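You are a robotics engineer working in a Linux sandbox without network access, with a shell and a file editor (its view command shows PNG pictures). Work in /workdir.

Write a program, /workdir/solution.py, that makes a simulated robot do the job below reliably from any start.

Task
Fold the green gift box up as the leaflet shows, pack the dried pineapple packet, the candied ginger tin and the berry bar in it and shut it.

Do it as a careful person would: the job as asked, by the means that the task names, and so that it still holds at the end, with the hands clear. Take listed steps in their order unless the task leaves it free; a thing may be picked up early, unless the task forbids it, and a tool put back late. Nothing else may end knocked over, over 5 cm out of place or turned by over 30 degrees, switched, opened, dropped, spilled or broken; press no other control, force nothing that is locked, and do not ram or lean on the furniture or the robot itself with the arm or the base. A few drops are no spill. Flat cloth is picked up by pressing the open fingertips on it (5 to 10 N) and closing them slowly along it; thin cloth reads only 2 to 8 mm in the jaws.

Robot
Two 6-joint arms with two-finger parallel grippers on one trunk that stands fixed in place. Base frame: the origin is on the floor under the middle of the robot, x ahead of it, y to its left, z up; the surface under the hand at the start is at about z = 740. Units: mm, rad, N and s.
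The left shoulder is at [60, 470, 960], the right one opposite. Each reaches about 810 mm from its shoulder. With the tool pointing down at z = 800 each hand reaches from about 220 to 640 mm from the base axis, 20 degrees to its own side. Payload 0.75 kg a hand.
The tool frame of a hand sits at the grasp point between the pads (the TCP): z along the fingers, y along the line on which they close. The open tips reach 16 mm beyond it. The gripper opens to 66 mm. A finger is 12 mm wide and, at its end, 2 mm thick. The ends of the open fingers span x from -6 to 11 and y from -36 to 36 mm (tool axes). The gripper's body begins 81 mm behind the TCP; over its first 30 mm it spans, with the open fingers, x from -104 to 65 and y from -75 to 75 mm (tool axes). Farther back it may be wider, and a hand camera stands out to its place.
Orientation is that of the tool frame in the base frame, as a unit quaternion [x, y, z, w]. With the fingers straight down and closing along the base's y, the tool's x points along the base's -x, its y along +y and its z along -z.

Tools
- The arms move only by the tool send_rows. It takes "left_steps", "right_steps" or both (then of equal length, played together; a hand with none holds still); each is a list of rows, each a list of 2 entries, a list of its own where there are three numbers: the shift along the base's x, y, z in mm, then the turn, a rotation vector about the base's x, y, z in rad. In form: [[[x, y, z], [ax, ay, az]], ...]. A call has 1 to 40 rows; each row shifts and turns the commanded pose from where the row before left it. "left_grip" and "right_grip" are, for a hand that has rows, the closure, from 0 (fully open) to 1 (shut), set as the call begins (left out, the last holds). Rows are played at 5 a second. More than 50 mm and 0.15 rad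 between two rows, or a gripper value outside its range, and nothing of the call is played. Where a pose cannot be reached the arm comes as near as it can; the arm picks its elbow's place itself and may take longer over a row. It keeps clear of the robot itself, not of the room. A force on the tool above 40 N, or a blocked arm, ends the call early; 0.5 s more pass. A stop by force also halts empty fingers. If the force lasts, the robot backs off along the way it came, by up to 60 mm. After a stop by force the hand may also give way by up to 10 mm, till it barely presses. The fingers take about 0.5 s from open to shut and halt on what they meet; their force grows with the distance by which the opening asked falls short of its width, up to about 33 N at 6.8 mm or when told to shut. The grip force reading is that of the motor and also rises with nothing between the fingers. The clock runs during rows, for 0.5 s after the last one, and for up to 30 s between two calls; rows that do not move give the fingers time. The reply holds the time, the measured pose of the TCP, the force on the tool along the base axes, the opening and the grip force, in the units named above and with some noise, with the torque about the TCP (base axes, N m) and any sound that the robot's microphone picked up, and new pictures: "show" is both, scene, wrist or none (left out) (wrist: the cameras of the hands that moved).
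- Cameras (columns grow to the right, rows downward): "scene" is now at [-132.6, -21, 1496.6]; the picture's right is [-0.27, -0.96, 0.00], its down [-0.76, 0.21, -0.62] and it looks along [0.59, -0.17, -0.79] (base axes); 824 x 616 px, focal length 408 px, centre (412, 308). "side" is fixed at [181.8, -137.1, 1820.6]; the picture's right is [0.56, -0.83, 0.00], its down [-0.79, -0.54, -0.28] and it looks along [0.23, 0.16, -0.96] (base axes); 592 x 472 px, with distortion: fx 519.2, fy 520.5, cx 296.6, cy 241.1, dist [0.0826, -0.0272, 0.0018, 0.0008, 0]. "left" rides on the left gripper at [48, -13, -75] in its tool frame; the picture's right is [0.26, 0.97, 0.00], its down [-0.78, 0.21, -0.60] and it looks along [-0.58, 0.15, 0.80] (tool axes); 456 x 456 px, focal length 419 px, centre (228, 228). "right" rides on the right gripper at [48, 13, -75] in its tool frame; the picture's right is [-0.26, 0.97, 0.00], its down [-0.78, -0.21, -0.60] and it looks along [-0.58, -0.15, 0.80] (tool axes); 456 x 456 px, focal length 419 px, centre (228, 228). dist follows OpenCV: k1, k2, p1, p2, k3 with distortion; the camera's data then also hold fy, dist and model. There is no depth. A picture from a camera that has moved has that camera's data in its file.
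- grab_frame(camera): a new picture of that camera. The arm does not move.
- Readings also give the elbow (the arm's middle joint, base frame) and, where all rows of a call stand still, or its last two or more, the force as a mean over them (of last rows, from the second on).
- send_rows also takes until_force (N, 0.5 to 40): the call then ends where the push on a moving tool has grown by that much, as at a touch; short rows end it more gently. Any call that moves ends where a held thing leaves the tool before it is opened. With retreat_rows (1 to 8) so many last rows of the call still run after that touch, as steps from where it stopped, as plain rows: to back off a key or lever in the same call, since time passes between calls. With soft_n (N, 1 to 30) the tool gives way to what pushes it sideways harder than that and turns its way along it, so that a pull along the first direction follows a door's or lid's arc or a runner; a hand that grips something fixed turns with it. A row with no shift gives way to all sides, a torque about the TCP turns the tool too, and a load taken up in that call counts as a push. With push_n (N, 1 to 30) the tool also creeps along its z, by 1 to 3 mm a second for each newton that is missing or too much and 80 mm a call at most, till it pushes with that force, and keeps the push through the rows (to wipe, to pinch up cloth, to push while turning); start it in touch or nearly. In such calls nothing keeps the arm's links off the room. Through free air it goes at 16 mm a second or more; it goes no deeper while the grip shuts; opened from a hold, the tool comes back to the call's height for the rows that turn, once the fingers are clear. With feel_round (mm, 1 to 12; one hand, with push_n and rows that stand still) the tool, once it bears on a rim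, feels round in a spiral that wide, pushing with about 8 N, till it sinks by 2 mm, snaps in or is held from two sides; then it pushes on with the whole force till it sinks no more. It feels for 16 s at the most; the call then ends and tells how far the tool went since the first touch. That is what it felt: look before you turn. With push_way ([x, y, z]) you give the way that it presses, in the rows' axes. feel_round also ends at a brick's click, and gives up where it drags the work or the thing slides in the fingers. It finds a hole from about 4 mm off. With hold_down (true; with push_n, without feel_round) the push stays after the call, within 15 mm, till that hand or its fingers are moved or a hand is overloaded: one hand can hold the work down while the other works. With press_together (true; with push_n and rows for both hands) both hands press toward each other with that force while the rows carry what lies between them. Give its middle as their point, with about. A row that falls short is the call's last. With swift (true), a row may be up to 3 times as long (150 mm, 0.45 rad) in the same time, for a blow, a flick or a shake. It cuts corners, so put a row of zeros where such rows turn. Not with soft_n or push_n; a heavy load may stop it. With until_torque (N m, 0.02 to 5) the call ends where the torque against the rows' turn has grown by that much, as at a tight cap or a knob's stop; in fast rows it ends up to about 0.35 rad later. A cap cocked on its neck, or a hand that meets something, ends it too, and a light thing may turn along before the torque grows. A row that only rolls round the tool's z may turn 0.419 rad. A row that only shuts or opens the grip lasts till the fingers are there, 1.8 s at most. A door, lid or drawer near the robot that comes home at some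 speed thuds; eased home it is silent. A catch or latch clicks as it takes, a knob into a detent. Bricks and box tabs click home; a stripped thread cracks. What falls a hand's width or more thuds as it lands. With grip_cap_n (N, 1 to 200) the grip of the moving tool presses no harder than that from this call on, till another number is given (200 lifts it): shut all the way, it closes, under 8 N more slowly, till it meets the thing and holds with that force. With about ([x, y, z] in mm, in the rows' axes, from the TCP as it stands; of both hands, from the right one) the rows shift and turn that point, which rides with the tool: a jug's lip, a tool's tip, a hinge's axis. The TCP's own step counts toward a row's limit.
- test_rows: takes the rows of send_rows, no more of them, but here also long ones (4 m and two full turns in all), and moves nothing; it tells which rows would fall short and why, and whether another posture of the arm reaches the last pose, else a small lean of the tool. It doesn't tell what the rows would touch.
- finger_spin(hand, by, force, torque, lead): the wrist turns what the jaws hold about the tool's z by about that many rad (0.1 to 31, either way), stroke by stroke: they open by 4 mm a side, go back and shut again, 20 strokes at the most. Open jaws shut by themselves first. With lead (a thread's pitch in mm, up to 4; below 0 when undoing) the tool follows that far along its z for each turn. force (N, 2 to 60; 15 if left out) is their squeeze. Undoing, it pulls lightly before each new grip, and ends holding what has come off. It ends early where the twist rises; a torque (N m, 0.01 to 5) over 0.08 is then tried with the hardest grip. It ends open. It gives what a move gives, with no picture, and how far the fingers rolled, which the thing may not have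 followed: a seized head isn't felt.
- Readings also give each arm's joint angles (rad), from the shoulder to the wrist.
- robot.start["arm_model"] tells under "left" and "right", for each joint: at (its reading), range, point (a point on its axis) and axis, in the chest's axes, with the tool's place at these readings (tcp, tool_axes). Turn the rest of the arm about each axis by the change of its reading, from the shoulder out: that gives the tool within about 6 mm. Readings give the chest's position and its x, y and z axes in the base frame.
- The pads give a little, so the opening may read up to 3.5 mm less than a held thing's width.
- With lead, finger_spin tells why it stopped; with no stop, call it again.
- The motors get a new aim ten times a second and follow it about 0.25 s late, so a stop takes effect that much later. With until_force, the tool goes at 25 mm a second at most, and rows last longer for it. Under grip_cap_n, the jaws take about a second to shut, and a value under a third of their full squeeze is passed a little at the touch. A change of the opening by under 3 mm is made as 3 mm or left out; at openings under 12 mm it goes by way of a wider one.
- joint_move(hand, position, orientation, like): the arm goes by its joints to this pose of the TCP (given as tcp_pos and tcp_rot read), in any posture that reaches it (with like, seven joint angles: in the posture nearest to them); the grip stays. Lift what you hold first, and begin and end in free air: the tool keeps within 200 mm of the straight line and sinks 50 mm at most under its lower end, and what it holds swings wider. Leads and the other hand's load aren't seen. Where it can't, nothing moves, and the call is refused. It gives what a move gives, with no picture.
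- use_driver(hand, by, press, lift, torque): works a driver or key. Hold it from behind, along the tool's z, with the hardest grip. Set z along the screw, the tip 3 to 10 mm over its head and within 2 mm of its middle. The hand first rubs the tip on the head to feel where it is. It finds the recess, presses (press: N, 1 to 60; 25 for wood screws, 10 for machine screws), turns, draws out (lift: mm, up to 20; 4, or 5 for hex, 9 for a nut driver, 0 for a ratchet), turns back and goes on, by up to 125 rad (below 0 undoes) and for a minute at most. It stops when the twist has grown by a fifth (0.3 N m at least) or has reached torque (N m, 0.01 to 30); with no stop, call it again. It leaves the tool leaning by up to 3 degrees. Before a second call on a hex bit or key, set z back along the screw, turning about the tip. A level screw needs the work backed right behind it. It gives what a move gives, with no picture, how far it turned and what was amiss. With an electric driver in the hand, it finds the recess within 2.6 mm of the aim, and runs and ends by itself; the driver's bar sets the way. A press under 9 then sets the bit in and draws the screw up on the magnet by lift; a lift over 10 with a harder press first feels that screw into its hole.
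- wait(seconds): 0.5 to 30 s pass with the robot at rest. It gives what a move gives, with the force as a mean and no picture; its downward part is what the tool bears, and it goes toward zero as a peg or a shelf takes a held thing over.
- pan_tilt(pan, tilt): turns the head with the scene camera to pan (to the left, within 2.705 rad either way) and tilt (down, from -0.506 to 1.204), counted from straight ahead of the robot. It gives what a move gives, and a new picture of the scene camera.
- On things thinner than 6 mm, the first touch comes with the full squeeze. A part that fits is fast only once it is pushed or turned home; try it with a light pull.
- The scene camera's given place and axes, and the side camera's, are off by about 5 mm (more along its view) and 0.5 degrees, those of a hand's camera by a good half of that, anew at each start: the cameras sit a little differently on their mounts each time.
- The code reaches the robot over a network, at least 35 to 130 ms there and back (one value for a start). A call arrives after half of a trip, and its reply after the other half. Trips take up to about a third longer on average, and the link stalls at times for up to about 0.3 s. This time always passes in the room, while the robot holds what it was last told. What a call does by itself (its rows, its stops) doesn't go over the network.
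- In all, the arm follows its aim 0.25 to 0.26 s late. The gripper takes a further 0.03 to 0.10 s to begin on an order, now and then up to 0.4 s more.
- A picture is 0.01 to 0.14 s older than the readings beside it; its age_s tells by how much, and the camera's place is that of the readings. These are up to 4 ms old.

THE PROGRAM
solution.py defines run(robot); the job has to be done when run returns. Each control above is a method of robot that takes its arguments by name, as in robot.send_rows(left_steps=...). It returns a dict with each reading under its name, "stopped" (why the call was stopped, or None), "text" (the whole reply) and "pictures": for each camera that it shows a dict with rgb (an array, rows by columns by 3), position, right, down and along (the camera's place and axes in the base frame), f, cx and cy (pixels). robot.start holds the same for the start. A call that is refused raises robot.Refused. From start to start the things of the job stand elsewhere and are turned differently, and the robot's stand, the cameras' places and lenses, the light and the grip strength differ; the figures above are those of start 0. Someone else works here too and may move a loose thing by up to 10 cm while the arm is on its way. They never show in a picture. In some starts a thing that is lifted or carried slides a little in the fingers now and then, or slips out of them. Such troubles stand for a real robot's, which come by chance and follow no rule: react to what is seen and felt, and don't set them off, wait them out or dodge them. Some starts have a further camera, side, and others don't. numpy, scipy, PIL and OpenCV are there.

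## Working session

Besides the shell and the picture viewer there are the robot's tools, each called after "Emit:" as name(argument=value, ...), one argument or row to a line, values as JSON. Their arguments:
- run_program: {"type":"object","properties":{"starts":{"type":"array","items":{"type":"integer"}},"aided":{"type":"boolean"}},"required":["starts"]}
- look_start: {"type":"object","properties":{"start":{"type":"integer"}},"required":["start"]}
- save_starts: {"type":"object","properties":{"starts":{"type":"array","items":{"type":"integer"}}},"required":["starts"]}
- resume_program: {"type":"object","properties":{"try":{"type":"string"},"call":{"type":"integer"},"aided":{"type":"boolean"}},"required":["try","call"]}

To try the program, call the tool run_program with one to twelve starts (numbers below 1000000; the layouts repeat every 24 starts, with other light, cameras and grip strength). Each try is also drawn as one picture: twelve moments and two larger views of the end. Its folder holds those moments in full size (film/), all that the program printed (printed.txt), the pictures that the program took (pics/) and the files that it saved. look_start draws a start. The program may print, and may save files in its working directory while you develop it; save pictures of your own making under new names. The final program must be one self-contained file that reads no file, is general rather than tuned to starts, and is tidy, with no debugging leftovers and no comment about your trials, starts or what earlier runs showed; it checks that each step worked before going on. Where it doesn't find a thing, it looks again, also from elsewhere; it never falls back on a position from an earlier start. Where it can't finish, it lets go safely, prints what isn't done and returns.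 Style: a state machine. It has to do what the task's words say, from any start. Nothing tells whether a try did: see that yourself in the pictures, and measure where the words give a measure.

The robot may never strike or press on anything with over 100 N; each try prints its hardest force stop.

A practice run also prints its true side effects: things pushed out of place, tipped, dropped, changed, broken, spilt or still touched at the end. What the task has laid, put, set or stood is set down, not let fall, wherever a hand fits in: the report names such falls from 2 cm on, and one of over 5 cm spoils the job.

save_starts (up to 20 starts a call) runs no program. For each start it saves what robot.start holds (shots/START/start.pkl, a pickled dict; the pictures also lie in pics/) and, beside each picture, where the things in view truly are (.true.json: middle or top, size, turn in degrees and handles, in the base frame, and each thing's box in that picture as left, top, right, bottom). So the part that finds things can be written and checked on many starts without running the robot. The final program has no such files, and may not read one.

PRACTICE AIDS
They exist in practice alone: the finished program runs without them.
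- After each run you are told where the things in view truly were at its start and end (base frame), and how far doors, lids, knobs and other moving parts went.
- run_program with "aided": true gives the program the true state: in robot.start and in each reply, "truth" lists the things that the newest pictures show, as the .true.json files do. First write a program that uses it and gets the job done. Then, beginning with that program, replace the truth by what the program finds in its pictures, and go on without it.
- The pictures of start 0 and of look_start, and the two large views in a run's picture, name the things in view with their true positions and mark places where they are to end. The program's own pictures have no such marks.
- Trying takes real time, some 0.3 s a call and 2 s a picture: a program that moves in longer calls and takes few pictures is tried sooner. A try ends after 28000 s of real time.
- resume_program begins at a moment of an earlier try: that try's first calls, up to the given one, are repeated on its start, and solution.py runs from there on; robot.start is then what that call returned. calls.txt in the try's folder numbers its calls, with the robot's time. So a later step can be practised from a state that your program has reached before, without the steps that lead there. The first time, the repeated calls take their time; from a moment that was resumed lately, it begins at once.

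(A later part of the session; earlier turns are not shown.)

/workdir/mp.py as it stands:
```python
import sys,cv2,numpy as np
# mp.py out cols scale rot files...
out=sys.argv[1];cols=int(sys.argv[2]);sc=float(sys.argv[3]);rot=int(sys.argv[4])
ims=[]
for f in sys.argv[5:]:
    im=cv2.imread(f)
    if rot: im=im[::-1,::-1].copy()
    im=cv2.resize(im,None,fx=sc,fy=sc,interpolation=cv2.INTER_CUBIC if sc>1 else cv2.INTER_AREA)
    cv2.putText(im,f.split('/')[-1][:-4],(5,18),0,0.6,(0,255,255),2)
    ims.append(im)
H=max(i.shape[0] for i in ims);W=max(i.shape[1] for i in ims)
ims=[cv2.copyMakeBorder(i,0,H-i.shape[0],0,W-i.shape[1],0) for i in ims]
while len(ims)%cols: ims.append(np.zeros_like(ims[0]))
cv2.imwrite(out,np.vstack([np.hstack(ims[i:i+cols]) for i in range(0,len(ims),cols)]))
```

Emit:
run_program(
  starts=[0],
  aided=true,
)

```text
start 0: the program ran to its end; ended at 58 s after 57 calls; force stops 0; side effects: none; picture: runs/004_start0/film.png
truly, at the start (base frame, mm): green gift box middle [401.0, -179.0, 741.0], turned 171.0 degrees; dried pineapple packet middle [274.0, 81.0, 753.0], turned 158.0 degrees; green gift box inside top [400.0, -183.0, 742.0], turned 171.0 degrees; candied ginger tin middle [413.0, 166.0, 753.0], turned -12.0 degrees; berry bar middle [552.0, 23.0, 750.0], turned 62.0 degrees; green gift box back wall middle [388.0, -254.0, 741.0], turned to -0.0 degrees (shut 90.0, open 0.0); green gift box lid middle [376.0, -328.0, 741.0], turned to -0.0 degrees (shut 90.0, open 0.0); green gift box left back ear middle [493.0, -269.0, 741.0], turned to 0.0 degrees (shut 90.0, open 0.0); green gift box left lid wing middle [471.0, -345.0, 741.0], turned to 0.0 degrees (shut 90.0, open 0.0); green gift box tuck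 flap middle [365.0, -398.0, 741.0], turned to -0.0 degrees (shut 90.0, open 0.0); green gift box left outer wall middle [510.0, -197.0, 741.0], turned to -0.0 degrees (shut 90.0, open 0.0); green gift box right lid wing middle [282.0, -314.0, 741.0], turned to 0.0 degrees (shut 90.0, open 0.0); green gift box right back ear middle [285.0, -235.0, 741.0], turned to 0.0 degrees (shut 90.0, open 0.0); green gift box left wall top middle [537.0, -201.0, 741.0], turned to -0.0 degrees (shut 90.0, open 0.0); chard marker middle [365.0, 275.0, 775.0], turned -90.0 degrees; green gift box left inner wall middle [564.0, -206.0, 741.0], turned to -0.0 degrees (shut 90.0, open 0.0)
truly, at the end (base frame, mm): green gift box middle [401.0, -179.0, 741.0], turned 171.0 degrees; dried pineapple packet middle [274.0, 81.0, 753.0], turned 158.0 degrees; green gift box inside top [400.0, -183.0, 742.0], turned 171.0 degrees; candied ginger tin middle [413.0, 166.0, 753.0], turned -12.0 degrees; berry bar middle [552.0, 23.0, 750.0], turned 62.0 degrees; green gift box front wall middle [413.0, -104.0, 741.0], turned to 0.0 degrees (shut 90.0, open 0.0); green gift box left front ear middle [517.0, -123.0, 741.0], turned to -0.0 degrees (shut 90.0, open 0.0); green gift box right front ear middle [309.0, -88.0, 741.0], turned to -0.0 degrees (shut 90.0, open 0.0); lamp post middle [531.0, 248.0, 835.0], turned -90.0 degrees; green gift box left outer wall middle [510.0, -197.0, 741.0], turned to -0.0 degrees (shut 90.0, open 0.0); green gift box right outer wall middle [291.0, -161.0, 741.0], turned to -0.0 degrees (shut 90.0, open 0.0); kale marker middle [415.0, 275.0, 775.0], turned -90.0 degrees; green gift box left wall top middle [537.0, -201.0, 741.0], turned to -0.0 degrees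 (shut 90.0, open 0.0); green gift box right wall top middle [264.0, -156.0, 741.0], turned to -0.0 degrees (shut 90.0, open 0.0); lamp post middle [531.0, 302.0, 835.0], turned -90.0 degrees; basil marker middle [465.0, 275.0, 775.0], turned -90.0 degrees
truly, parts that move: green gift box back wall turns from 90 (shut) to 0 (open) degrees: -0 at the start, -0 to -0 on the way, -0 at the end; green gift box lid turns from 90 (shut) to 0 (open) degrees: -0 at the start, -0 to -0 on the way, -0 at the end; green gift box left back ear turns from 90 (shut) to 0 (open) degrees: 0 at the start, 0 to 0 on the way, 0 at the end; green gift box left lid wing turns from 90 (shut) to 0 (open) degrees: 0 at the start, 0 to 0 on the way, 0 at the end; green gift box tuck flap turns from 90 (shut) to 0 (open) degrees: -0 at the start, -0 to -0 on the way, -0 at the end; green gift box left outer wall turns from 90 (shut) to 0 (open) degrees: -0 at the start, -0 to -0 on the way, -0 at the end; green gift box right lid wing turns from 90 (shut) to 0 (open) degrees: 0 at the start, 0 to 0 on the way, 0 at the end; green gift box right back ear turns from 90 (shut) to 0 (open) degrees: 0 at the start, 0 to 0 on the way, 0 at the end
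, -2] [401.0, -151.5, 967.3] [0.0, 1.0, -0.01, 0.009] [0.2, -0.1, -2.3] 38.0
[0, 0, -2] [401.6, -150.9, 967.5] [0.0, 1.0, -0.009, 0.011] [2.6, 2.5, -0.1] 38.8
[0, 0, -2] [402.5, -150.4, 967.6] [0.0, 1.0, -0.007, 0.012] [3.1, 2.1, 0.0] 39.7
[0, 0, -2] [402.6, -150.2, 966.1] [0.0, 1.0, -0.006, 0.013] [2.9, 3.2, -0.1] 40.5
[0, 0, -2] [402.3, -150.6, 964.9] [0.0, 1.0, -0.006, 0.013] [3.0, 2.5, 1.6] 41.3
[0, 0, -2] [402.4, -150.4, 963.8] [0.0, 1.0, -0.005, 0.014] [2.1, 3.1, 0.7] 42.1
[('green gift box', None), ('dried pineapple packet', None), ('green gift box inside', None), ('candied ginger tin', None), ('berry bar', None), ('chard marker', None), ('green gift box front wall', 0.0), ('kale marker', None), ('green gift box back wall', -0.0), ('lamp post', None), ('green gift box right outer wall', -0.0), ('green gift box left outer wall', -0.0), ('green gift box right front ear', -0.0), ('green gift box left front ear', -0.0), ('lamp post', None), ('level float', None)]
right go [420 -60 920] -> [417.5, -60.6, 922.6] [ 0.2 -0.5  0. ] None [-3.8, -4.1, -1.3] 43.3
left go [420.1 111.1 970.9] -> [417.6, 112.1, 968.8] [ 0.2  1.5 -0.7] None [-2.8, 1.7, -0.4] 47.3
right go [420 -60 920] -> [418.7, -61.1, 920.6] [-0.6 -0.2  0.3] None [-1.6, -2.5, 0.6] 49.4
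right go [420 -60 920] -> [420.9, -61.1, 920.4] [-0.7 -0.2 -0. ] None [-4.0, -5.0, -0.9] 51.8
right go [420 -60 920] -> [420.7, -58.8, 919.2] [-0.1 -0.1 -0.5] None [0.2, 1.0, 0.5] 53.2
right go [420 -60 920] -> [419.7, -59.9, 915.6] [-0.3  0.2 -0.2] None [2.6, 3.7, 0.8] 54.0
time_s: 54.0
left_tcp_pos: [418.6, 111.4, 969.7]
left_tcp_rot: [0.727, 0.557, -0.256, 0.31]
left_ft_force: [-2.3, 1.8, 0.9]
left_torque: [0.03, -0.04, 0.04]
left_finger_gap: 65.9
left_finger_force: 0.0
left_joint angles: [0.527, 0.307, 0.0, 1.688, 0.939, 0.932, -1.812]
left_elbow: [187.1, 396.0, 1228.0]
right_tcp_pos: [419.7, -59.9, 915.6]
right_tcp_rot: [0.708, 0.706, -0.003, 0.001]
right_ft_force: [2.6, 3.7, 0.8]
right_torque: [-0.05, 0.05, -0.02]
right_finger_gap: 0.0
right_finger_force: 26.4
right_joint angles: [0.852, 0.749, 0.0, 0.902, -0.002, 1.496, 2.423]
right_elbow: [223.0, -284.1, 1138.9]
right joints allow a turn about the tool's z of: [0.524, -5.411]
chest position: [0.1, -0.0, 960.0]
chest axes: [[1.0, 0.0, 0.0], [0.0, 1.0, 0.0], [0.0, 0.0, 1.0]]
head pan, tilt: [-0.276, 0.908]
right go [420 -60 920] -> [419.8, -60.7, 925.3] [ 0.1  1.9 -0.1] None [-3.5, -1.9, -0.1] 57.6
dict_keys(['stopped', 'text', 'taken', 'truth', 'pictures'])
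```

```bash
cd /workdir; D=$(ls -d runs/* | tail -1); cut -c1-400 $D/printed.txt; ls $D/pics | grep png
```

```text
left go [ 350  300 1000] -> [350.7, 300.1, 998.5] [0.  0.6 0. ] None [3.1, -2.4, 0.4] 1.6
right go [ 626.7 -127.6  960.1] -> [622.2, -130.0, 954.2] [0.1 1.2 0.1] None [-4.4, -2.5, -0.2] 3.6
right go [626.7 -27.6 960.1] -> [626.5, -69.4, 954.5] [-0.1  0.2  0.8] None [-3.9, -2.2, -0.9] 4.8
right go [601.1 -27.6 890.1] -> [599.4, -30.3, 884.8] [-0.5  0.4 -0.2] None [4.3, 3.9, 0.7] 6.0
right go [ 601.1 -127.6  890.1] -> [602.1, -126.9, 885.7] [-0.3  0.3 -0.5] None [4.7, 3.0, -1.1] 7.2
right go [ 400 -150  950] -> [403.0, -150.6, 957.7] [-0.8 -1.7  0.2] None [3.1, 2.6, -0.2] 9.2
zero [402.1, -151.3, 957.6] [-0.002, 1.0, -0.008, 0.012] [1.3, 2.1, -0.6] 10.1
zero [402.1, -151.3, 957.7] [-0.002, 1.0, -0.008, 0.012] [1.7, 2.0, -1.8] 10.9
zero [402.0, -151.3, 957.9] [-0.002, 1.0, -0.008, 0.012] [2.4, 2.5, -0.8] 11.7
zero [402.0, -151.3, 958.0] [-0.002, 1.0, -0.008, 0.012] [1.0, 1.0, -1.0] 12.5
[2, 0, 0] [401.3, -151.6, 958.3] [-0.002, 1.0, -0.009, 0.012] [-0.3, -1.1, -1.3] 13.3
[2, 0, 0] [402.4, -151.3, 959.6] [-0.002, 1.0, -0.008, 0.013] [-1.4, -1.4, -1.5] 14.2
[2, 0, 0] [405.0, -151.4, 963.3] [-0.001, 1.0, -0.005, 0.015] [-2.8, -1.4, -1.5] 15.0
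[2, 0, 0] [406.7, -151.6, 965.9] [-0.001, 1.0, -0.004, 0.017] [-2.4, -2.4, -1.0] 15.8
[2, 0, 0] [409.3, -151.1, 967.9] [-0.001, 1.0, -0.003, 0.018] [-2.6, -1.5, -1.5] 16.6
[2, 0, 0] [411.0, -150.7, 968.3] [-0.001, 1.0, -0.003, 0.018] [-3.2, -2.8, -0.8] 17.4
[-2, 0, 0] [411.1, -150.6, 968.3] [-0.001, 1.0, -0.003, 0.018] [-1.3, -2.4, 0.1] 18.2
[-2, 0, 0] [411.0, -150.7, 967.8] [-0.001, 1.0, -0.003, 0.018] [1.1, 1.4, 1.2] 19.1
[-2, 0, 0] [410.0, -151.8, 965.9] [-0.001, 1.0, -0.004, 0.016] [2.2, 2.0, 0.8] 19.9
[-2, 0, 0] [408.3, -152.8, 962.7] [-0.001, 1.0, -0.007, 0.013] [3.2, 2.5, -0.2] 20.7
[-2, 0, 0] [406.0, -152.8, 959.5] [-0.001, 1.0, -0.009, 0.011] [3.5, 3.6, 0.2] 21.5
[-2, 0, 0] [404.0, -151.9, 959.7] [-0.001, 1.0, -0.009, 0.011] [3.5, 3.4, 0.2] 22.3
[0, 2, 0] [403.2, -151.4, 959.7] [-0.001, 1.0, -0.009, 0.011] [2.6, 1.7, -1.0] 23.1
[0, 2, 0] [402.0, -150.1, 959.7] [0.0, 1.0, -0.009, 0.01] [-0.3, 0.7, -1.6] 23.9
[0, 2, 0] [401.2, -147.8, 960.3] [0.0, 1.0, -0.008, 0.011] [-0.6, -1.5, -1.6] 24.7
[0, 2, 0] [401.6, -145.7, 963.7] [0.0, 1.0, -0.006, 0.014] [-1.2, -1.1, -1.7] 25.6
[0, 2, 0] [402.0, -144.1, 965.8] [0.0, 1.0, -0.004, 0.016] [-2.4, -2.4, -1.8] 26.6
[0, 2, 0] [401.5, -141.5, 968.8] [-0.001, 1.0, -0.002, 0.018] [-2.0, -2.7, -1.1] 27.4
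[0, -2, 0] [401.6, -141.4, 968.8] [-0.001, 1.0, -0.002, 0.018] [0.7, 1.0, 1.3] 28.2
[0, -2, 0] [402.0, -141.9, 968.7] [0.0, 1.0, -0.002, 0.018] [0.9, 0.4, -0.1] 29.0
[0, -2, 0] [401.9, -143.6, 966.4] [0.0, 1.0, -0.003, 0.017] [1.8, 2.6, 0.4] 29.9
[0, -2, 0] [402.0, -145.8, 964.1] [0.0, 1.0, -0.005, 0.014] [3.0, 2.2, 0.7] 30.7
[0, -2, 0] [402.1, -147.8, 962.2] [0.0, 1.0, -0.007, 0.013] [3.1, 2.9, 1.1] 31.5
[0, -2, 0] [401.2, -150.1, 959.7] [0.0, 1.0, -0.009, 0.011] [4.1, 4.0, 0.1] 32.3
[0, 0, 2] [401.3, -150.4, 959.8] [0.0, 1.0, -0.009, 0.011] [2.1, 1.7, -2.1] 33.1
[0, 0, 2] [400.8, -151.2, 960.1] [0.0, 1.0, -0.01, 0.01] [2.0, 1.6, -2.0] 34.0
[0, 0, 2] [400.0, -151.8, 961.0] [0.0, 1.0, -0.011, 0.008] [0.1, 0.2, -1.9] 34.8
[0, 0, 2] [400.8, -151.4, 963.3] [0.0, 1.0, -0.01, 0.009] [0.6, 1.1, -1.5] 35.6
[0, 0, 2] [400.7, -151.5, 964.5] [0.0, 1.0, -0.011, 0.009] [1.0, 1.0, -2.8] 36.4
[0, 0, 2] [400.2, -151.8, 966.6] [0.0, 1.0, -0.011, 0.008] [0.8, 0.6, -2.2] 37.2
[0, 0, -2] [401.0, -151.5, 967.3] [0.0, 1.0, -0.01, 0.009] [0.2, -0.1, -2.3] 38.0
[0, 0, -2] [401.6, -150.9, 967.5] [0.0, 1.0, -0.009, 0.011] [2.6, 2.5, -0.1] 38.8
[0, 0, -2] [402.5, -150.4, 967.6] [0.0, 1.0, -0.007, 0.012] [3.1, 2.1, 0.0] 39.7
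[0, 0, -2] [402.6, -150.2, 966.1] [0.0, 1.0, -0.006, 0.013] [2.9, 3.2, -0.1] 40.5
[0, 0, -2] [402.3, -150.6, 964.9] [0.0, 1.0, -0.006, 0.013] [3.0, 2.5, 1.6] 41.3
[0, 0, -2] [402.4, -150.4, 963.8] [0.0, 1.0, -0.005, 0.014] [2.1, 3.1, 0.7] 42.1
[('green gift box', None), ('dried pineapple packet', None), ('green gift box inside', None), ('candied ginger tin', None), ('berry bar', None), ('chard marker', None), ('green gift box front wall', 0.0), ('kale marker', None), ('green gift box back wall', -0.0), ('lamp post', None), ('green gift box right outer wall', -0.0), ('green gift box left outer wall', -0.0), ('green gift box right front e
right go [420 -60 920] -> [417.5, -60.6, 922.6] [ 0.2 -0.5  0. ] None [-3.8, -4.1, -1.3] 43.3
left go [420.1 111.1 970.9] -> [417.6, 112.1, 968.8] [ 0.2  1.5 -0.7] None [-2.8, 1.7, -0.4] 47.3
right go [420 -60 920] -> [418.7, -61.1, 920.6] [-0.6 -0.2  0.3] None [-1.6, -2.5, 0.6] 49.4
right go [420 -60 920] -> [420.9, -61.1, 920.4] [-0.7 -0.2 -0. ] None [-4.0, -5.0, -0.9] 51.8
right go [420 -60 920] -> [420.7, -58.8, 919.2] [-0.1 -0.1 -0.5] None [0.2, 1.0, 0.5] 53.2
right go [420 -60 920] -> [419.7, -59.9, 915.6] [-0.3  0.2 -0.2] None [2.6, 3.7, 0.8] 54.0
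time_s: 54.0
left_tcp_pos: [418.6, 111.4, 969.7]
left_tcp_rot: [0.727, 0.557, -0.256, 0.31]
left_ft_force: [-2.3, 1.8, 0.9]
left_torque: [0.03, -0.04, 0.04]
left_finger_gap: 65.9
left_finger_force: 0.0
left_joint angles: [0.527, 0.307, 0.0, 1.688, 0.939, 0.932, -1.812]
left_elbow: [187.1, 396.0, 1228.0]
right_tcp_pos: [419.7, -59.9, 915.6]
right_tcp_rot: [0.708, 0.706, -0.003, 0.001]
right_ft_force: [2.6, 3.7, 0.8]
right_torque: [-0.05, 0.05, -0.02]
right_finger_gap: 0.0
right_finger_force: 26.4
right_joint angles: [0.852, 0.749, 0.0, 0.902, -0.002, 1.496, 2.423]
right_elbow: [223.0, -284.1, 1138.9]
right joints allow a turn about the tool's z of: [0.524, -5.411]
chest position: [0.1, -0.0, 960.0]
chest axes: [[1.0, 0.0, 0.0], [0.0, 1.0, 0.0], [0.0, 0.0, 1.0]]
head pan, tilt: [-0.276, 0.908]
right go [420 -60 920] -> [419.8, -60.7, 925.3] [ 0.1  1.9 -0.1] None [-3.5, -1.9, -0.1] 57.6
dict_keys(['stopped', 'text', 'taken', 'truth', 'pictures'])
000_left.png
000_right.png
000_scene.png
000_side.png
002_right.png
003_right.png
004_right.png
006_right.png
055_left.png
058_left.png
060_left.png
063_right.png
064_left.png
065_right.png
065_scene.png
066_left.png
```

```bash
cd /workdir; P=runs/004_start0/pics; python3 mp.py v/a.png 2 1.5 1 $P/002_right.png $P/003_right.png $P/004_right.png $P/006_right.png;  python3 mp.py v/b.png 3 1.1 1 $P/055_left.png $P/058_left.png $P/060_left.png $P/063_right.png $P/064_left.png $P/066_left.png
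```

```text
(no output)
```

View /workdir/v/a.png

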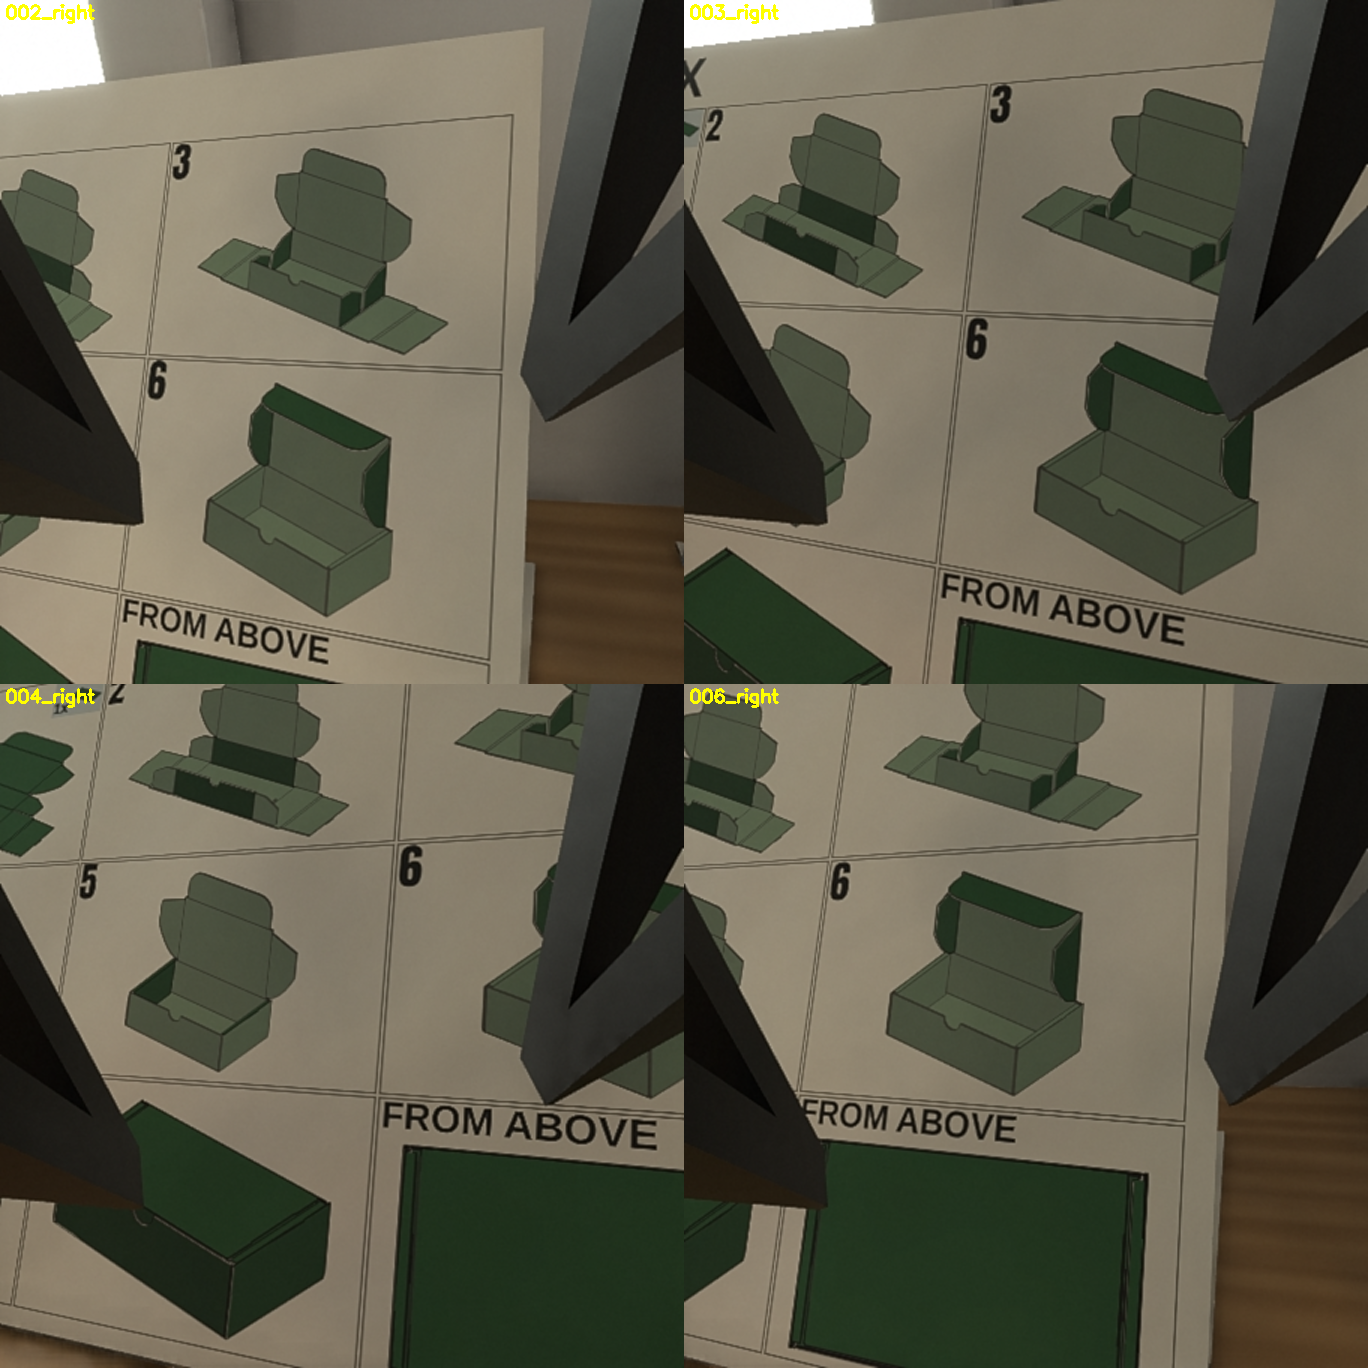

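View /workdir/v/b.png

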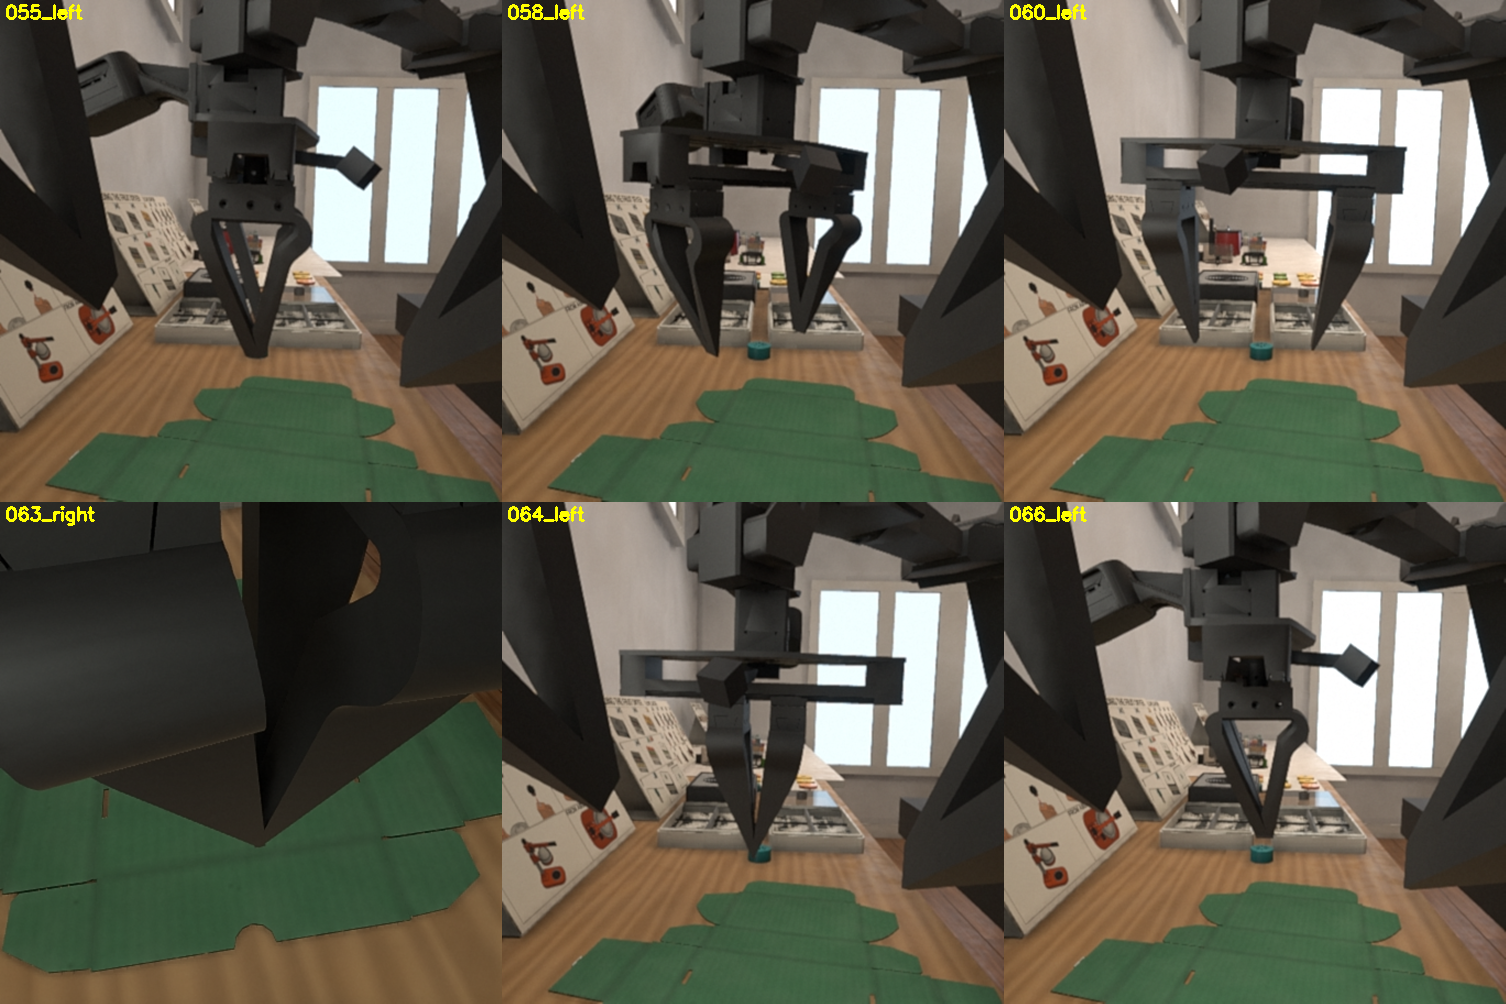

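```bash
cd /workdir; cat > dev/kin.py <<'E'
import numpy as np
from scipy.spatial.transform import Rotation as Rot
def rv(v): return Rot.from_rotvec(v).as_matrix()
def rlog(R): return Rot.from_matrix(R).as_rotvec()
def zero_model(m):
    idx=[0,1,3,4,5,6]
    q=np.array(m['at'])[idx];P=np.array(m['point'])[idx].astype(float);A=np.array(m['axis'])[idx].astype(float)
    t=np.array(m['tcp'],float);R=np.array(m['tool_axes']).T
    for i in range(6):
        Q=rv(-A[i]/np.linalg.norm(A[i])*q[i])
        for j in range(i+1,6):
            P[j]=P[i]+Q@(P[j]-P[i]);A[j]=Q@A[j]
        t=P[i]+Q@(t-P[i]);R=Q@R
    return P,A,t,R
if __name__=='__main__':
    import pickle
    np.set_printoptions(precision=3,suppress=True)
    for s in (0,5,9):
        d=pickle.load(open(f'/workdir/shots/{s}/start.pkl','rb'))
        for h in ('left','right'):
            P,A,t,R=zero_model(d['arm_model'][h]); print(s,h,np.c_[P,A],t,R,sep='\n')
E
python3 dev/kin.py | head -48
```

```text
0
left
[[ 60.    470.    -48.      0.      0.     -1.   ]
 [ 60.    470.     -0.      0.      1.      0.   ]
 [119.551 469.956 299.998   0.      1.      0.   ]
 [119.523 470.04  500.027  -0.     -0.     -1.   ]
 [119.559 470.012 600.048   0.      1.      0.   ]
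 [119.583 469.987 704.863  -0.      0.     -1.   ]]
[119.519 470.011 799.776]
[[ 1.     0.001 -0.001]
 [-0.001  1.    -0.   ]
 [ 0.001  0.     1.   ]]
0
right
[[  60.    -470.     -48.       0.       0.       1.   ]
 [  60.    -470.      -0.      -0.       1.       0.   ]
 [ 119.581 -469.986  299.974   -0.       1.       0.   ]
 [ 119.533 -469.986  499.956    0.       0.       1.   ]
 [ 119.515 -469.963  599.904   -0.       1.      -0.   ]
 [ 119.542 -469.983  704.715    0.       0.       1.   ]]
[ 119.387 -469.972  799.723]
[[ 1.    -0.001 -0.001]
 [ 0.001  1.     0.   ]
 [ 0.001 -0.     1.   ]]
5
left
[[ 60.    470.    -48.1     0.      0.     -1.   ]
 [ 60.    470.      0.      0.      1.      0.   ]
 [119.568 470.039 300.05    0.      1.      0.   ]
 [119.557 470.001 499.961   0.     -0.     -1.   ]
 [119.603 470.04  599.954   0.      1.     -0.   ]
 [119.586 469.974 704.666   0.      0.     -1.   ]]
[119.429 470.031 799.676]
[[ 1.     0.001 -0.001]
 [-0.001  1.    -0.   ]
 [ 0.001  0.     1.   ]]
5
right
[[  60.    -470.     -48.       0.       0.       1.   ]
 [  60.    -470.       0.       0.       1.       0.   ]
 [ 119.566 -470.035  299.988    0.       1.      -0.   ]
 [ 119.583 -469.998  500.032   -0.       0.       1.   ]
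 [ 119.538 -470.007  600.016    0.       1.       0.   ]
 [ 119.524 -470.009  704.734   -0.       0.       1.   ]]
[ 119.511 -470.051  799.751]
[[ 1.    -0.001 -0.001]
 [ 0.001  1.     0.   ]
 [ 0.001  0.     1.   ]]
```

```bash
cd /workdir; cat > dev/base.py <<'E'
import numpy as np, cv2, pickle, time
from scipy.spatial.transform import Rotation as Rot
np.set_printoptions(precision=2,suppress=True,linewidth=160)
def rv(v): return Rot.from_rotvec(v).as_matrix()
def rlog(R): return Rot.from_matrix(R).as_rotvec()
def rx(a): c,s=np.cos(a),np.sin(a); return np.array([[1,0,0],[0,c,-s],[0,s,c]])
def ry(a): c,s=np.cos(a),np.sin(a); return np.array([[c,0,s],[0,1,0],[-s,0,c]])
def rz(a): c,s=np.cos(a),np.sin(a); return np.array([[c,-s,0],[s,c,0],[0,0,1]])
D2R=np.pi/180
DOWN=np.diag([-1.,1,-1])
SH={'left':np.array([60,470,960.]),'right':np.array([60,-470,960.])}
SG={'left':np.array([-1,1,1,-1,1,-1.]),'right':np.ones(6)}
LO=np.array([-3.054,-1.815,0.035,-3.054,-1.8326,-3.054]);HI=np.array([3.054,1.2217,3.106,3.054,2.199,3.054])
def fk(h,q,full=False):
    R0=rz(q[0]);R1=R0@ry(q[1]);e=SH[h]+R1@[59.55,0,300];R2=R1@ry(q[2]);w=e+R2@[0,0,300.]
    R3=R2@rz(q[3]);R4=R3@ry(q[4]);R=R4@rz(q[5]);p=w+R@[0,0,199.7]
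    if full: return p,R,np.array([SH[h],SH[h],e,e,w,w]),np.array([[0,0,1],R0[:,1],R0[:,1],R2[:,2],R3[:,1],R[:,2]])
    return p,R
def jac(h,q):
    p,R,P,A=fk(h,q,True)
    return np.vstack([np.cross(A,p-P).T,A.T])
def ik(h,p,R,near=None):
    w=np.array(p)-R[:,2]*199.7-SH[h];q0=np.arctan2(w[1],w[0]);r=np.hypot(w[0],w[1]);d=np.hypot(r,w[2])
    L1=np.hypot(59.55,300);a0=np.arctan2(59.55,300)
    c=(d*d-L1*L1-9e4)/(600*L1)
    if abs(c)>1: return None
    b=np.arccos(c);q1=np.arctan2(r,w[2])-np.arctan2(300*np.sin(b),L1+300*np.cos(b))-a0;q2=b+a0
    M=(rz(q0)@ry(q1+q2)).T@R
    q4=np.arccos(np.clip(M[2,2],-1,1));q3=np.arctan2(M[1,2],M[0,2]);q5=np.arctan2(M[2,1],-M[2,0])
    return np.array([q0,q1,q2,q3,q4,q5])
def Q_of(r,h): return np.array(r[h+'_joint angles'])[[0,1,3,4,5,6]]*SG[h]
def R_of(r,h): return Rot.from_quat(r[h+'_tcp_rot']).as_matrix()
def P_of(r,h): return np.array(r[h+'_tcp_pos'],float)
def cam_in_tool(h):
    sg=1 if h=='left' else -1
    r=np.array([.256*sg,.9667,0]);a=np.array([-.577,.153*sg,.802]);r/=np.linalg.norm(r);a-=r*(a@r);a/=np.linalg.norm(a)
    return np.array([48,-13*sg,-75.]),np.c_[r,np.cross(a,r),a]
class B:
    def __init__(s,robot):
        s.robot=robot; s.r=robot.start; s.log=[dict(r=robot.start)]
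        s.cmd={h:[P_of(s.r,h),R_of(s.r,h)] for h in SH}
    def note(s,r,**k):
        s.log.append(dict(r=r,cmd={h:[c.copy() for c in s.cmd[h]] for h in SH},**k))
        if 'time_s' in r: s.r=r
        return r
    def save(s): pickle.dump(s.log,open('log.pkl','wb'))
    def rows(s,h,poses,step=40,rstep=0.12):
        p0,R0=s.cmd[h];rows=[]
        for p,R in poses:
            d=np.array(p,float)-p0; w=rlog(R@R0.T)
            n=int(max(1,np.ceil(np.linalg.norm(d)/step),np.ceil(np.linalg.norm(w)/rstep)))
            rows+=[[list(d/n),list(w/n)]]*n;p0,R0=np.array(p,float),R
        s.cmd[h]=[p0,R0]
        return rows
    def path(s,h,poses,grip=None,show='none',step=40,rstep=0.12,hold=0,quiet=False,**kw):
        rows=s.rows(h,poses,step,rstep)+[[[0,0,0],[0,0,0]]]*hold
        while rows:
            a={h+'_steps':rows[:40]};rows=rows[40:]
            if grip is not None: a[h+'_grip']=grip
            r=s.note(s.robot.send_rows(show=show if not rows else 'none',**a,**kw),h=h)
        p,R=s.cmd[h]
        if not quiet: print(h,'go',p,'err',P_of(r,h)-p,np.degrees(rlog(R_of(r,h)@R.T)),r['stopped'],r[h+'_ft_force'],r[h+'_finger_gap'],r['time_s'],'OUT' if 'out of reach' in r['text'] else '')
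        return r
    def go(s,h,p,R,**kw): return s.path(h,[(p,R)],**kw)
def reach(h,p,R,m=0.05):
    q=ik(h,p,R)
    return q is not None and np.all(q>LO+m) and np.all(q<HI-m) and q[4]>0.25
E
cat dev/base.py > solution.py; cat >> solution.py <<'E'
def run(robot):
    b=B(robot)
    box=[t for t in robot.start['truth'] if t['name']=='green gift box'][0]
    c=np.array(box['centre']);rng=np.random.default_rng(1)
    park={'left':[300,420,1050],'right':[300,-420,1050]}
    for h in SH: b.go(h,park[h],DOWN)
    b.note(robot.grab_frame(camera='scene'))
    for h in ('right','left'):
        n=0;ct,Rc=cam_in_tool(h)
        while n<24:
            R=rv(np.r_[rng.normal(0,.35,2),0])@rz(rng.uniform(-2.4,2.4))@DOWN
            tg=c+np.r_[rng.uniform(-90,90,2),0]
            dist=rng.uniform(200,380)
            p=tg-(R@Rc)[:,2]*dist-R@ct
            if not reach(h,p,R) or p[2]<810 or p[0]>560 or p[0]<280 or (R@Rc)[2,2]>-0.6: continue
            p0,R0=b.cmd[h]
            w=rlog(R@R0.T)
            if np.linalg.norm(w)>1.6: continue
            if not all(reach(h,p0+(p-p0)*t,rv(w*t)@R0) for t in np.linspace(0,1,8)): continue
            if abs(ik(h,p,R)[5]-ik(h,p0,R0)[5])>2.5: continue
            b.go(h,p,R,show='wrist',hold=2);n+=1
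        p0,R0=b.cmd[h]
        q=ik(h,p0,R0);q1=ik(h,park[h],DOWN)
        b.path(h,[(p0+[0,0,40],R0)]+[fk(h,q+(q1-q)*t) for t in np.linspace(0.2,1,9)])
    b.save()
E
```

```text
(no output)
```

Emit:
run_program(
  starts=[3,7],
  aided=true,
)

```text
start 3: the program ran to its end; ended at 133 s after 53 calls; force stops 0; side effects: none; picture: runs/005_start3/film.png
truly, at the start (base frame, mm): green gift box middle [401.0, -45.0, 741.0], turned -129.0 degrees; dried pineapple packet middle [550.0, 142.0, 753.0], turned -151.0 degrees; green gift box inside top [404.0, -48.0, 742.0], turned -129.0 degrees; candied ginger tin middle [443.0, 284.0, 753.0], turned 6.0 degrees; berry bar middle [624.0, 274.0, 750.0], turned -106.0 degrees; green gift box front wall middle [343.0, 3.0, 741.0], turned to 0.0 degrees (shut 90.0, open 0.0); chard marker middle [415.0, 375.0, 775.0], turned -90.0 degrees; green gift box right front ear middle [277.0, -79.0, 741.0], turned to -0.0 degrees (shut 90.0, open 0.0); green gift box right outer wall middle [330.0, -131.0, 741.0], turned to -0.0 degrees (shut 90.0, open 0.0); filler cap middle [330.0, 340.0, 749.0], turned -90.0 degrees; kale marker middle [465.0, 375.0, 775.0], turned -90.0 degrees; green gift box right wall top middle [313.0, -152.0, 741.0], turned to -0.0 degrees (shut 90.0, open 0.0); green gift box back wall middle [460.0, -93.0, 741.0], turned to -0.0 degrees (shut 90.0, open 0.0); green gift box left front ear middle [411.0, 83.0, 741.0], turned to -0.0 degrees (shut 90.0, open 0.0); green gift box right back ear middle [391.0, -174.0, 741.0], turned to 0.0 degrees (shut 90.0, open 0.0); green gift box left outer wall middle [472.0, 41.0, 741.0], turned to -0.0 degrees (shut 90.0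, open 0.0)
truly, at the end (base frame, mm): green gift box middle [401.0, -45.0, 741.0], turned -129.0 degrees; dried pineapple packet middle [550.0, 142.0, 753.0], turned -151.0 degrees; green gift box inside top [404.0, -48.0, 742.0], turned -129.0 degrees; candied ginger tin middle [443.0, 284.0, 753.0], turned 6.0 degrees; berry bar middle [624.0, 274.0, 750.0], turned -106.0 degrees; level float middle [325.0, 415.0, 781.0], turned -90.0 degrees; chard marker middle [415.0, 375.0, 775.0], turned -90.0 degrees; filler cap middle [330.0, 340.0, 749.0], turned -90.0 degrees; kale marker middle [465.0, 375.0, 775.0], turned -90.0 degrees; vent cap middle [470.0, -425.0, 750.0], turned -90.0 degrees; basil marker middle [515.0, 375.0, 775.0], turned -90.0 degrees; drying tray middle [372.0, -590.0, 756.0], turned -90.0 degrees; lamp post middle [581.0, 402.0, 835.0], turned -90.0 degrees; lamp post middle [581.0, 348.0, 835.0], turned -90.0 degrees; parts holder middle [500.0, 375.0, 758.0], turned -90.0 degrees; garden deck middle [345.0, 650.0, 751.0], turned -90.0 degrees
truly, parts that move: green gift box front wall turns from 90 (shut) to 0 (open) degrees: 0 at the start, 0 to 0 on the way, 0 at the end; green gift box right front ear turns from 90 (shut) to 0 (open) degrees: -0 at the start, -0 to -0 on the way, -0 at the end; green gift box right outer wall turns from 90 (shut) to 0 (open) degrees: -0 at the start, -0 to -0 on the way, -0 at the end; green gift box right wall top turns from 90 (shut) to 0 (open) degrees: -0 at the start, -0 to -0 on the way, -0 at the end; green gift box back wall turns from 90 (shut) to 0 (open) degrees: -0 at the start, -0 to -0 on the way, -0 at the end; green gift box left front ear turns from 90 (shut) to 0 (open) degrees: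 -0 at the start, -0 to -0 on the way, -0 at the end; green gift box right back ear turns from 90 (shut) to 0 (open) degrees: 0 at the start, 0 to 0 on the way, 0 at the end; green gift box left outer wall turns from 90 (shut) to 0 (open) degrees: -0 at the start, -0 to -0 on the way, -0 at the end
65.9 71.0 
left go [452.3  109.24 878.35] err [ 0.5   2.66 -2.85] [0.05 1.44 0.71] None [-5.4, 4.3, 0.2] 65.9 74.4 
left go [400.33  -7.84 884.  ] err [ 0.07  1.44 -2.6 ] [0.37 0.21 0.42] None [-1.4, 0.6, 0.4] 65.9 77.2 
left go [444.66  20.01 811.63] err [ -4.46   2.39 -18.13] [ 1.25  2.55 -0.16] None [4.8, -5.7, -2.1] 65.9 80.6 
left go [500.76 155.48 901.67] err [ -4.86   2.12 -19.07] [1.24 3.41 0.24] None [1.5, -0.3, -1.4] 65.9 82.6 
left go [285.64 159.62 964.82] err [-1.14 -3.22 -3.52] [ 0.33  1.66 -0.19] None [2.0, -3.0, -0.2] 65.9 84.8 
left go [410.73  17.35 838.01] err [-2.93  3.55 -3.61] [ 0.39  0.99 -0.27] None [-3.8, 3.5, 0.2] 65.9 87.8 
left go [420.41  -4.4  863.  ] err [-1.71  1.1  -4.1 ] [0.04 1.03 0.55] None [-4.2, 6.0, -0.1] 65.9 89.8 
left go [307.01  -3.65 878.16] err [ -2.21   1.25 -16.96] [ 1.24  0.74 -0.17] None [4.2, -8.1, -0.4] 65.9 91.9 
left go [350.07  51.56 893.45] err [ -0.67   2.14 -14.05] [0.92 1.37 0.46] None [2.4, -5.5, -2.0] 65.9 94.1 
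left go [352.98  54.6  884.43] err [ -3.08   0.1  -11.73] [1.09 0.97 0.32] None [3.0, -2.6, -1.4] 65.9 97.5 
left go [320.7  -63.44 877.14] err [-3.3   1.74 -6.64] [ 0.7  -0.14  0.37] None [-2.4, 4.6, 0.7] 65.9 99.3 
left go [314.35 -33.69 912.65] err [-0.45  3.89 -5.15] [ 0.91 -0.22  0.45] None [-3.1, 5.6, -0.8] 65.9 101.3 
left go [392.48 -49.06 942.76] err [ -1.38   0.56 -13.96] [1.86 0.41 0.56] None [3.6, -4.2, 0.4] 65.9 103.3 
left go [320.23 100.59 956.68] err [-1.83 -0.29 -6.98] [0.8  0.92 0.71] None [2.6, -2.0, -1.0] 65.9 106.7 
left go [289.07   0.75 870.38] err [-3.87  3.45 -2.38] [0.27 0.52 0.24] None [-1.5, 4.9, 0.0] 65.9 109.1 
left go [398.63  58.99 829.17] err [-0.83  1.61  0.33] [0.22 0.47 0.62] None [-1.2, 0.8, 0.5] 65.9 111.2 
left go [339.79  97.15 920.12] err [ -1.99   0.05 -12.12] [1.07 1.38 0.64] None [3.7, -3.6, -1.0] 65.9 113.0 
left go [288.01 -15.8  838.02] err [-2.71  4.   -2.62] [ 0.47 -0.05  0.27] None [-3.9, 3.3, 0.1] 65.9 115.8 
left go [345.6   96.28 953.74] err [ -2.5   -1.08 -10.14] [0.61 1.53 0.23] None [3.3, -4.5, 0.2] 65.9 119.4 
left go [322.93  35.53 835.23] err [-1.33  0.17  2.27] [-0.29 -0.34 -0.04] None [0.7, -0.3, 1.5] 65.9 122.8 
left go [344.24  25.98 866.54] err [-2.64  0.72 -3.14] [ 0.23 -0.19  0.22] None [-4.1, 5.1, -0.4] 65.9 125.2 
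left go [373.02 -40.26 957.34] err [ -1.42   1.26 -18.54] [2.49 0.8  0.37] None [5.4, -5.6, 0.5] 65.9 128.7 
left go [ 300.  420. 1050.] err [-0.6 -4.   2.5] [-0.46 -0.11  0.11] None [2.0, -1.6, 1.6] 65.9 133.3

start 7: the program ran to its end; ended at 137 s after 53 calls; force stops 0; side effects: none; picture: runs/005_start7/film.png
truly, at the start (base frame, mm): green gift box middle [427.0, -108.0, 741.0], turned -114.0 degrees; dried pineapple packet middle [396.0, 219.0, 753.0], turned -162.0 degrees; green gift box inside top [430.0, -109.0, 742.0], turned -114.0 degrees; candied ginger tin middle [598.0, 116.0, 753.0], turned -96.0 degrees; berry bar middle [522.0, 173.0, 750.0], turned -147.0 degrees; green gift box right front ear middle [316.0, -174.0, 741.0], turned to -0.0 degrees (shut 90.0, open 0.0); green gift box front wall middle [358.0, -77.0, 741.0], turned to 0.0 degrees (shut 90.0, open 0.0); green gift box right outer wall middle [382.0, -209.0, 741.0], turned to -0.0 degrees (shut 90.0, open 0.0); green gift box right wall top middle [371.0, -234.0, 741.0], turned to -0.0 degrees (shut 90.0, open 0.0); green gift box right inner wall middle [360.0, -258.0, 741.0], turned to -0.0 degrees (shut 90.0, open 0.0); green gift box right back ear middle [452.0, -234.0, 741.0], turned to 0.0 degrees (shut 90.0, open 0.0); green gift box back wall middle [496.0, -139.0, 741.0], turned to -0.0 degrees (shut 90.0, open 0.0); green gift box left front ear middle [401.0, 19.0, 741.0], turned to -0.0 degrees (shut 90.0, open 0.0); green gift box left outer wall middle [472.0, -6.0, 741.0], turned to -0.0 degrees (shut 90.0, open 0.0); green gift box left wall top middle [483.0, 19.0, 741.0], turned to -0.0 degrees (shut 90.0, open 0.0); green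 gift box right lid wing middle [527.0, -257.0, 741.0], turned to 0.0 degrees (shut 90.0, open 0.0)
truly, at the end (base frame, mm): green gift box middle [427.0, -108.0, 741.0], turned -114.0 degrees; dried pineapple packet middle [396.0, 219.0, 753.0], turned -162.0 degrees; green gift box inside top [430.0, -109.0, 742.0], turned -114.0 degrees; candied ginger tin middle [598.0, 116.0, 753.0], turned -96.0 degrees; berry bar middle [522.0, 173.0, 750.0], turned -147.0 degrees; chard marker middle [365.0, 325.0, 775.0], turned -90.0 degrees; level float middle [275.0, 365.0, 781.0], turned -90.0 degrees; kale marker middle [415.0, 325.0, 775.0], turned -90.0 degrees; lamp post middle [531.0, 352.0, 835.0], turned -90.0 degrees; filler cap middle [280.0, 290.0, 749.0], turned -90.0 degrees; vent cap middle [420.0, -475.0, 750.0], turned -90.0 degrees; basil marker middle [465.0, 325.0, 775.0], turned -90.0 degrees; lamp post middle [531.0, 298.0, 835.0], turned -90.0 degrees; green gift box right inner wall middle [360.0, -258.0, 741.0], turned to -0.0 degrees (shut 90.0, open 0.0); parts holder middle [450.0, 325.0, 758.0], turned -90.0 degrees; garden deck middle [295.0, 600.0, 751.0], turned -90.0 degrees
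truly, parts that move: green gift box right front ear turns from 90 (shut) to 0 (open) degrees: -0 at the start, -0 to -0 on the way, -0 at the end; green gift box front wall turns from 90 (shut) to 0 (open) degrees: 0 at the start, 0 to 0 on the way, 0 at the end; green gift box right outer wall turns from 90 (shut) to 0 (open) degrees: -0 at the start, -0 to -0 on the way, -0 at the end; green gift box right wall top turns from 90 (shut) to 0 (open) degrees: -0 at the start, -0 to -0 on the way, -0 at the end; green gift box right inner wall turns from 90 (shut) to 0 (open) degrees: -0 at the start, -0 to -0 on the way, -0 at the end; green gift box right back ear turns from 90 (shut) to 0 (open) degrees: 0 at the start, 0 to 0 on the way, 0 at the end; green gift box back wall turns from 90 (shut) to 0 (open) degrees: -0 at the start, -0 to -0 on the way, -0 at the end; green gift box left front ear turns from 90 (shut) to 0 (open) degrees: -0 at the start, -0 to -0 on the way, -0 at the end
.1 72.0 
left go [293.04 -43.47 940.7 ] err [ -4.74   2.47 -18.6 ] [1.5  1.04 0.18] None [-0.1, -0.9, -2.5] 66.1 73.8 
left go [376.07 -11.44 893.45] err [-0.47  1.84 -2.25] [0.23 1.46 0.51] None [-0.3, -0.2, -0.4] 66.1 77.4 
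left go [378.98  -8.4  884.43] err [ -3.48   3.4  -15.53] [0.99 1.3  0.21] None [4.0, -4.1, -2.0] 66.1 80.8 
left go [ 346.7  -126.44  877.14] err [-4.1   5.24 -6.24] [0.21 0.   0.11] None [-2.5, 6.1, -0.6] 66.1 82.6 
left go [ 282.59 -117.11  839.57] err [-1.29  1.81 -3.27] [ 0.65 -0.56  0.16] None [0.5, -2.3, 0.2] 66.1 85.5 
left go [283.3  -76.92 870.8 ] err [ -2.5    4.62 -17.1 ] [ 1.7  -0.02  0.22] None [-0.1, 1.3, -2.2] 66.1 88.3 
left go [440.15 -41.28 835.98] err [-1.75  3.88 -3.68] [0.17 1.38 0.2 ] None [-3.8, 5.7, 0.6] 66.1 91.7 
left go [375.15 148.5  945.95] err [  1.85   0.8  -10.45] [0.61 2.01 0.45] None [3.0, -2.0, -0.2] 66.1 93.9 
left go [346.23  37.59 956.68] err [  0.67   2.41 -12.68] [0.84 1.24 0.14] None [3.1, -4.0, -0.1] 66.1 96.7 
left go [304.09  -3.35 928.89] err [ -1.09   2.45 -10.99] [0.97 0.32 0.37] None [1.5, -2.1, -1.3] 66.1 99.1 
left go [424.63  -4.01 829.17] err [-3.23  3.31 -3.57] [0.06 1.03 0.67] None [-5.4, 5.4, -0.3] 66.1 101.9 
left go [365.79  34.15 920.12] err [ -1.29   2.35 -15.62] [1.38 1.67 0.76] None [4.5, -4.6, -1.4] 66.1 103.7 
left go [314.01 -78.8  838.02] err [-2.51  3.2  -3.52] [0.34 0.18 0.39] None [-2.3, 6.5, -0.3] 66.1 106.4 
left go [371.6   33.28 953.74] err [ -1.6    1.22 -14.94] [1.45 2.15 0.69] None [4.6, -6.5, 0.4] 66.1 110.0 
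left go [348.93 -27.47 835.23] err [-1.23  4.27 -5.03] [0.04 0.52 0.46] None [0.8, -1.7, 0.8] 66.1 113.4 
left go [305.05   4.68 889.6 ] err [ -1.45   3.42 -13.9 ] [1.26 1.74 0.37] None [2.0, -3.3, -1.1] 66.1 116.6 
left go [432.53  81.4  822.65] err [-2.83  5.4  -2.65] [0.93 1.73 0.29] None [-3.9, 3.1, 1.4] 66.1 119.0 
left go [403.6   41.09 888.24] err [-3.2   3.11 -2.74] [0.2  1.58 0.27] None [-3.1, 4.2, -0.7] 66.1 121.3 
left go [384.95 -25.78 851.53] err [-2.15  1.28 -2.33] [-0.14  0.65 -0.19] None [-0.6, -0.3, 1.3] 66.1 123.9 
left go [346.4  -30.16 915.48] err [-2.9   0.26 -4.38] [0.44 1.42 0.23] None [-2.3, 6.8, -0.4] 66.1 126.9 
left go [354.3   -9.17 924.32] err [ -1.2    2.67 -16.42] [1.06 1.65 0.35] None [4.7, -6.8, 0.4] 66.1 129.7 
left go [295.49  11.21 869.62] err [ -1.79   3.69 -13.02] [1.61 2.21 0.21] None [1.5, -4.1, -0.5] 66.1 132.5 
left go [ 300.  420. 1050.] err [ 2.1 -1.8 -0.8] [-0.69  0.34  0.  ] None [2.5, -0.6, 1.1] 66.1 137.2
```

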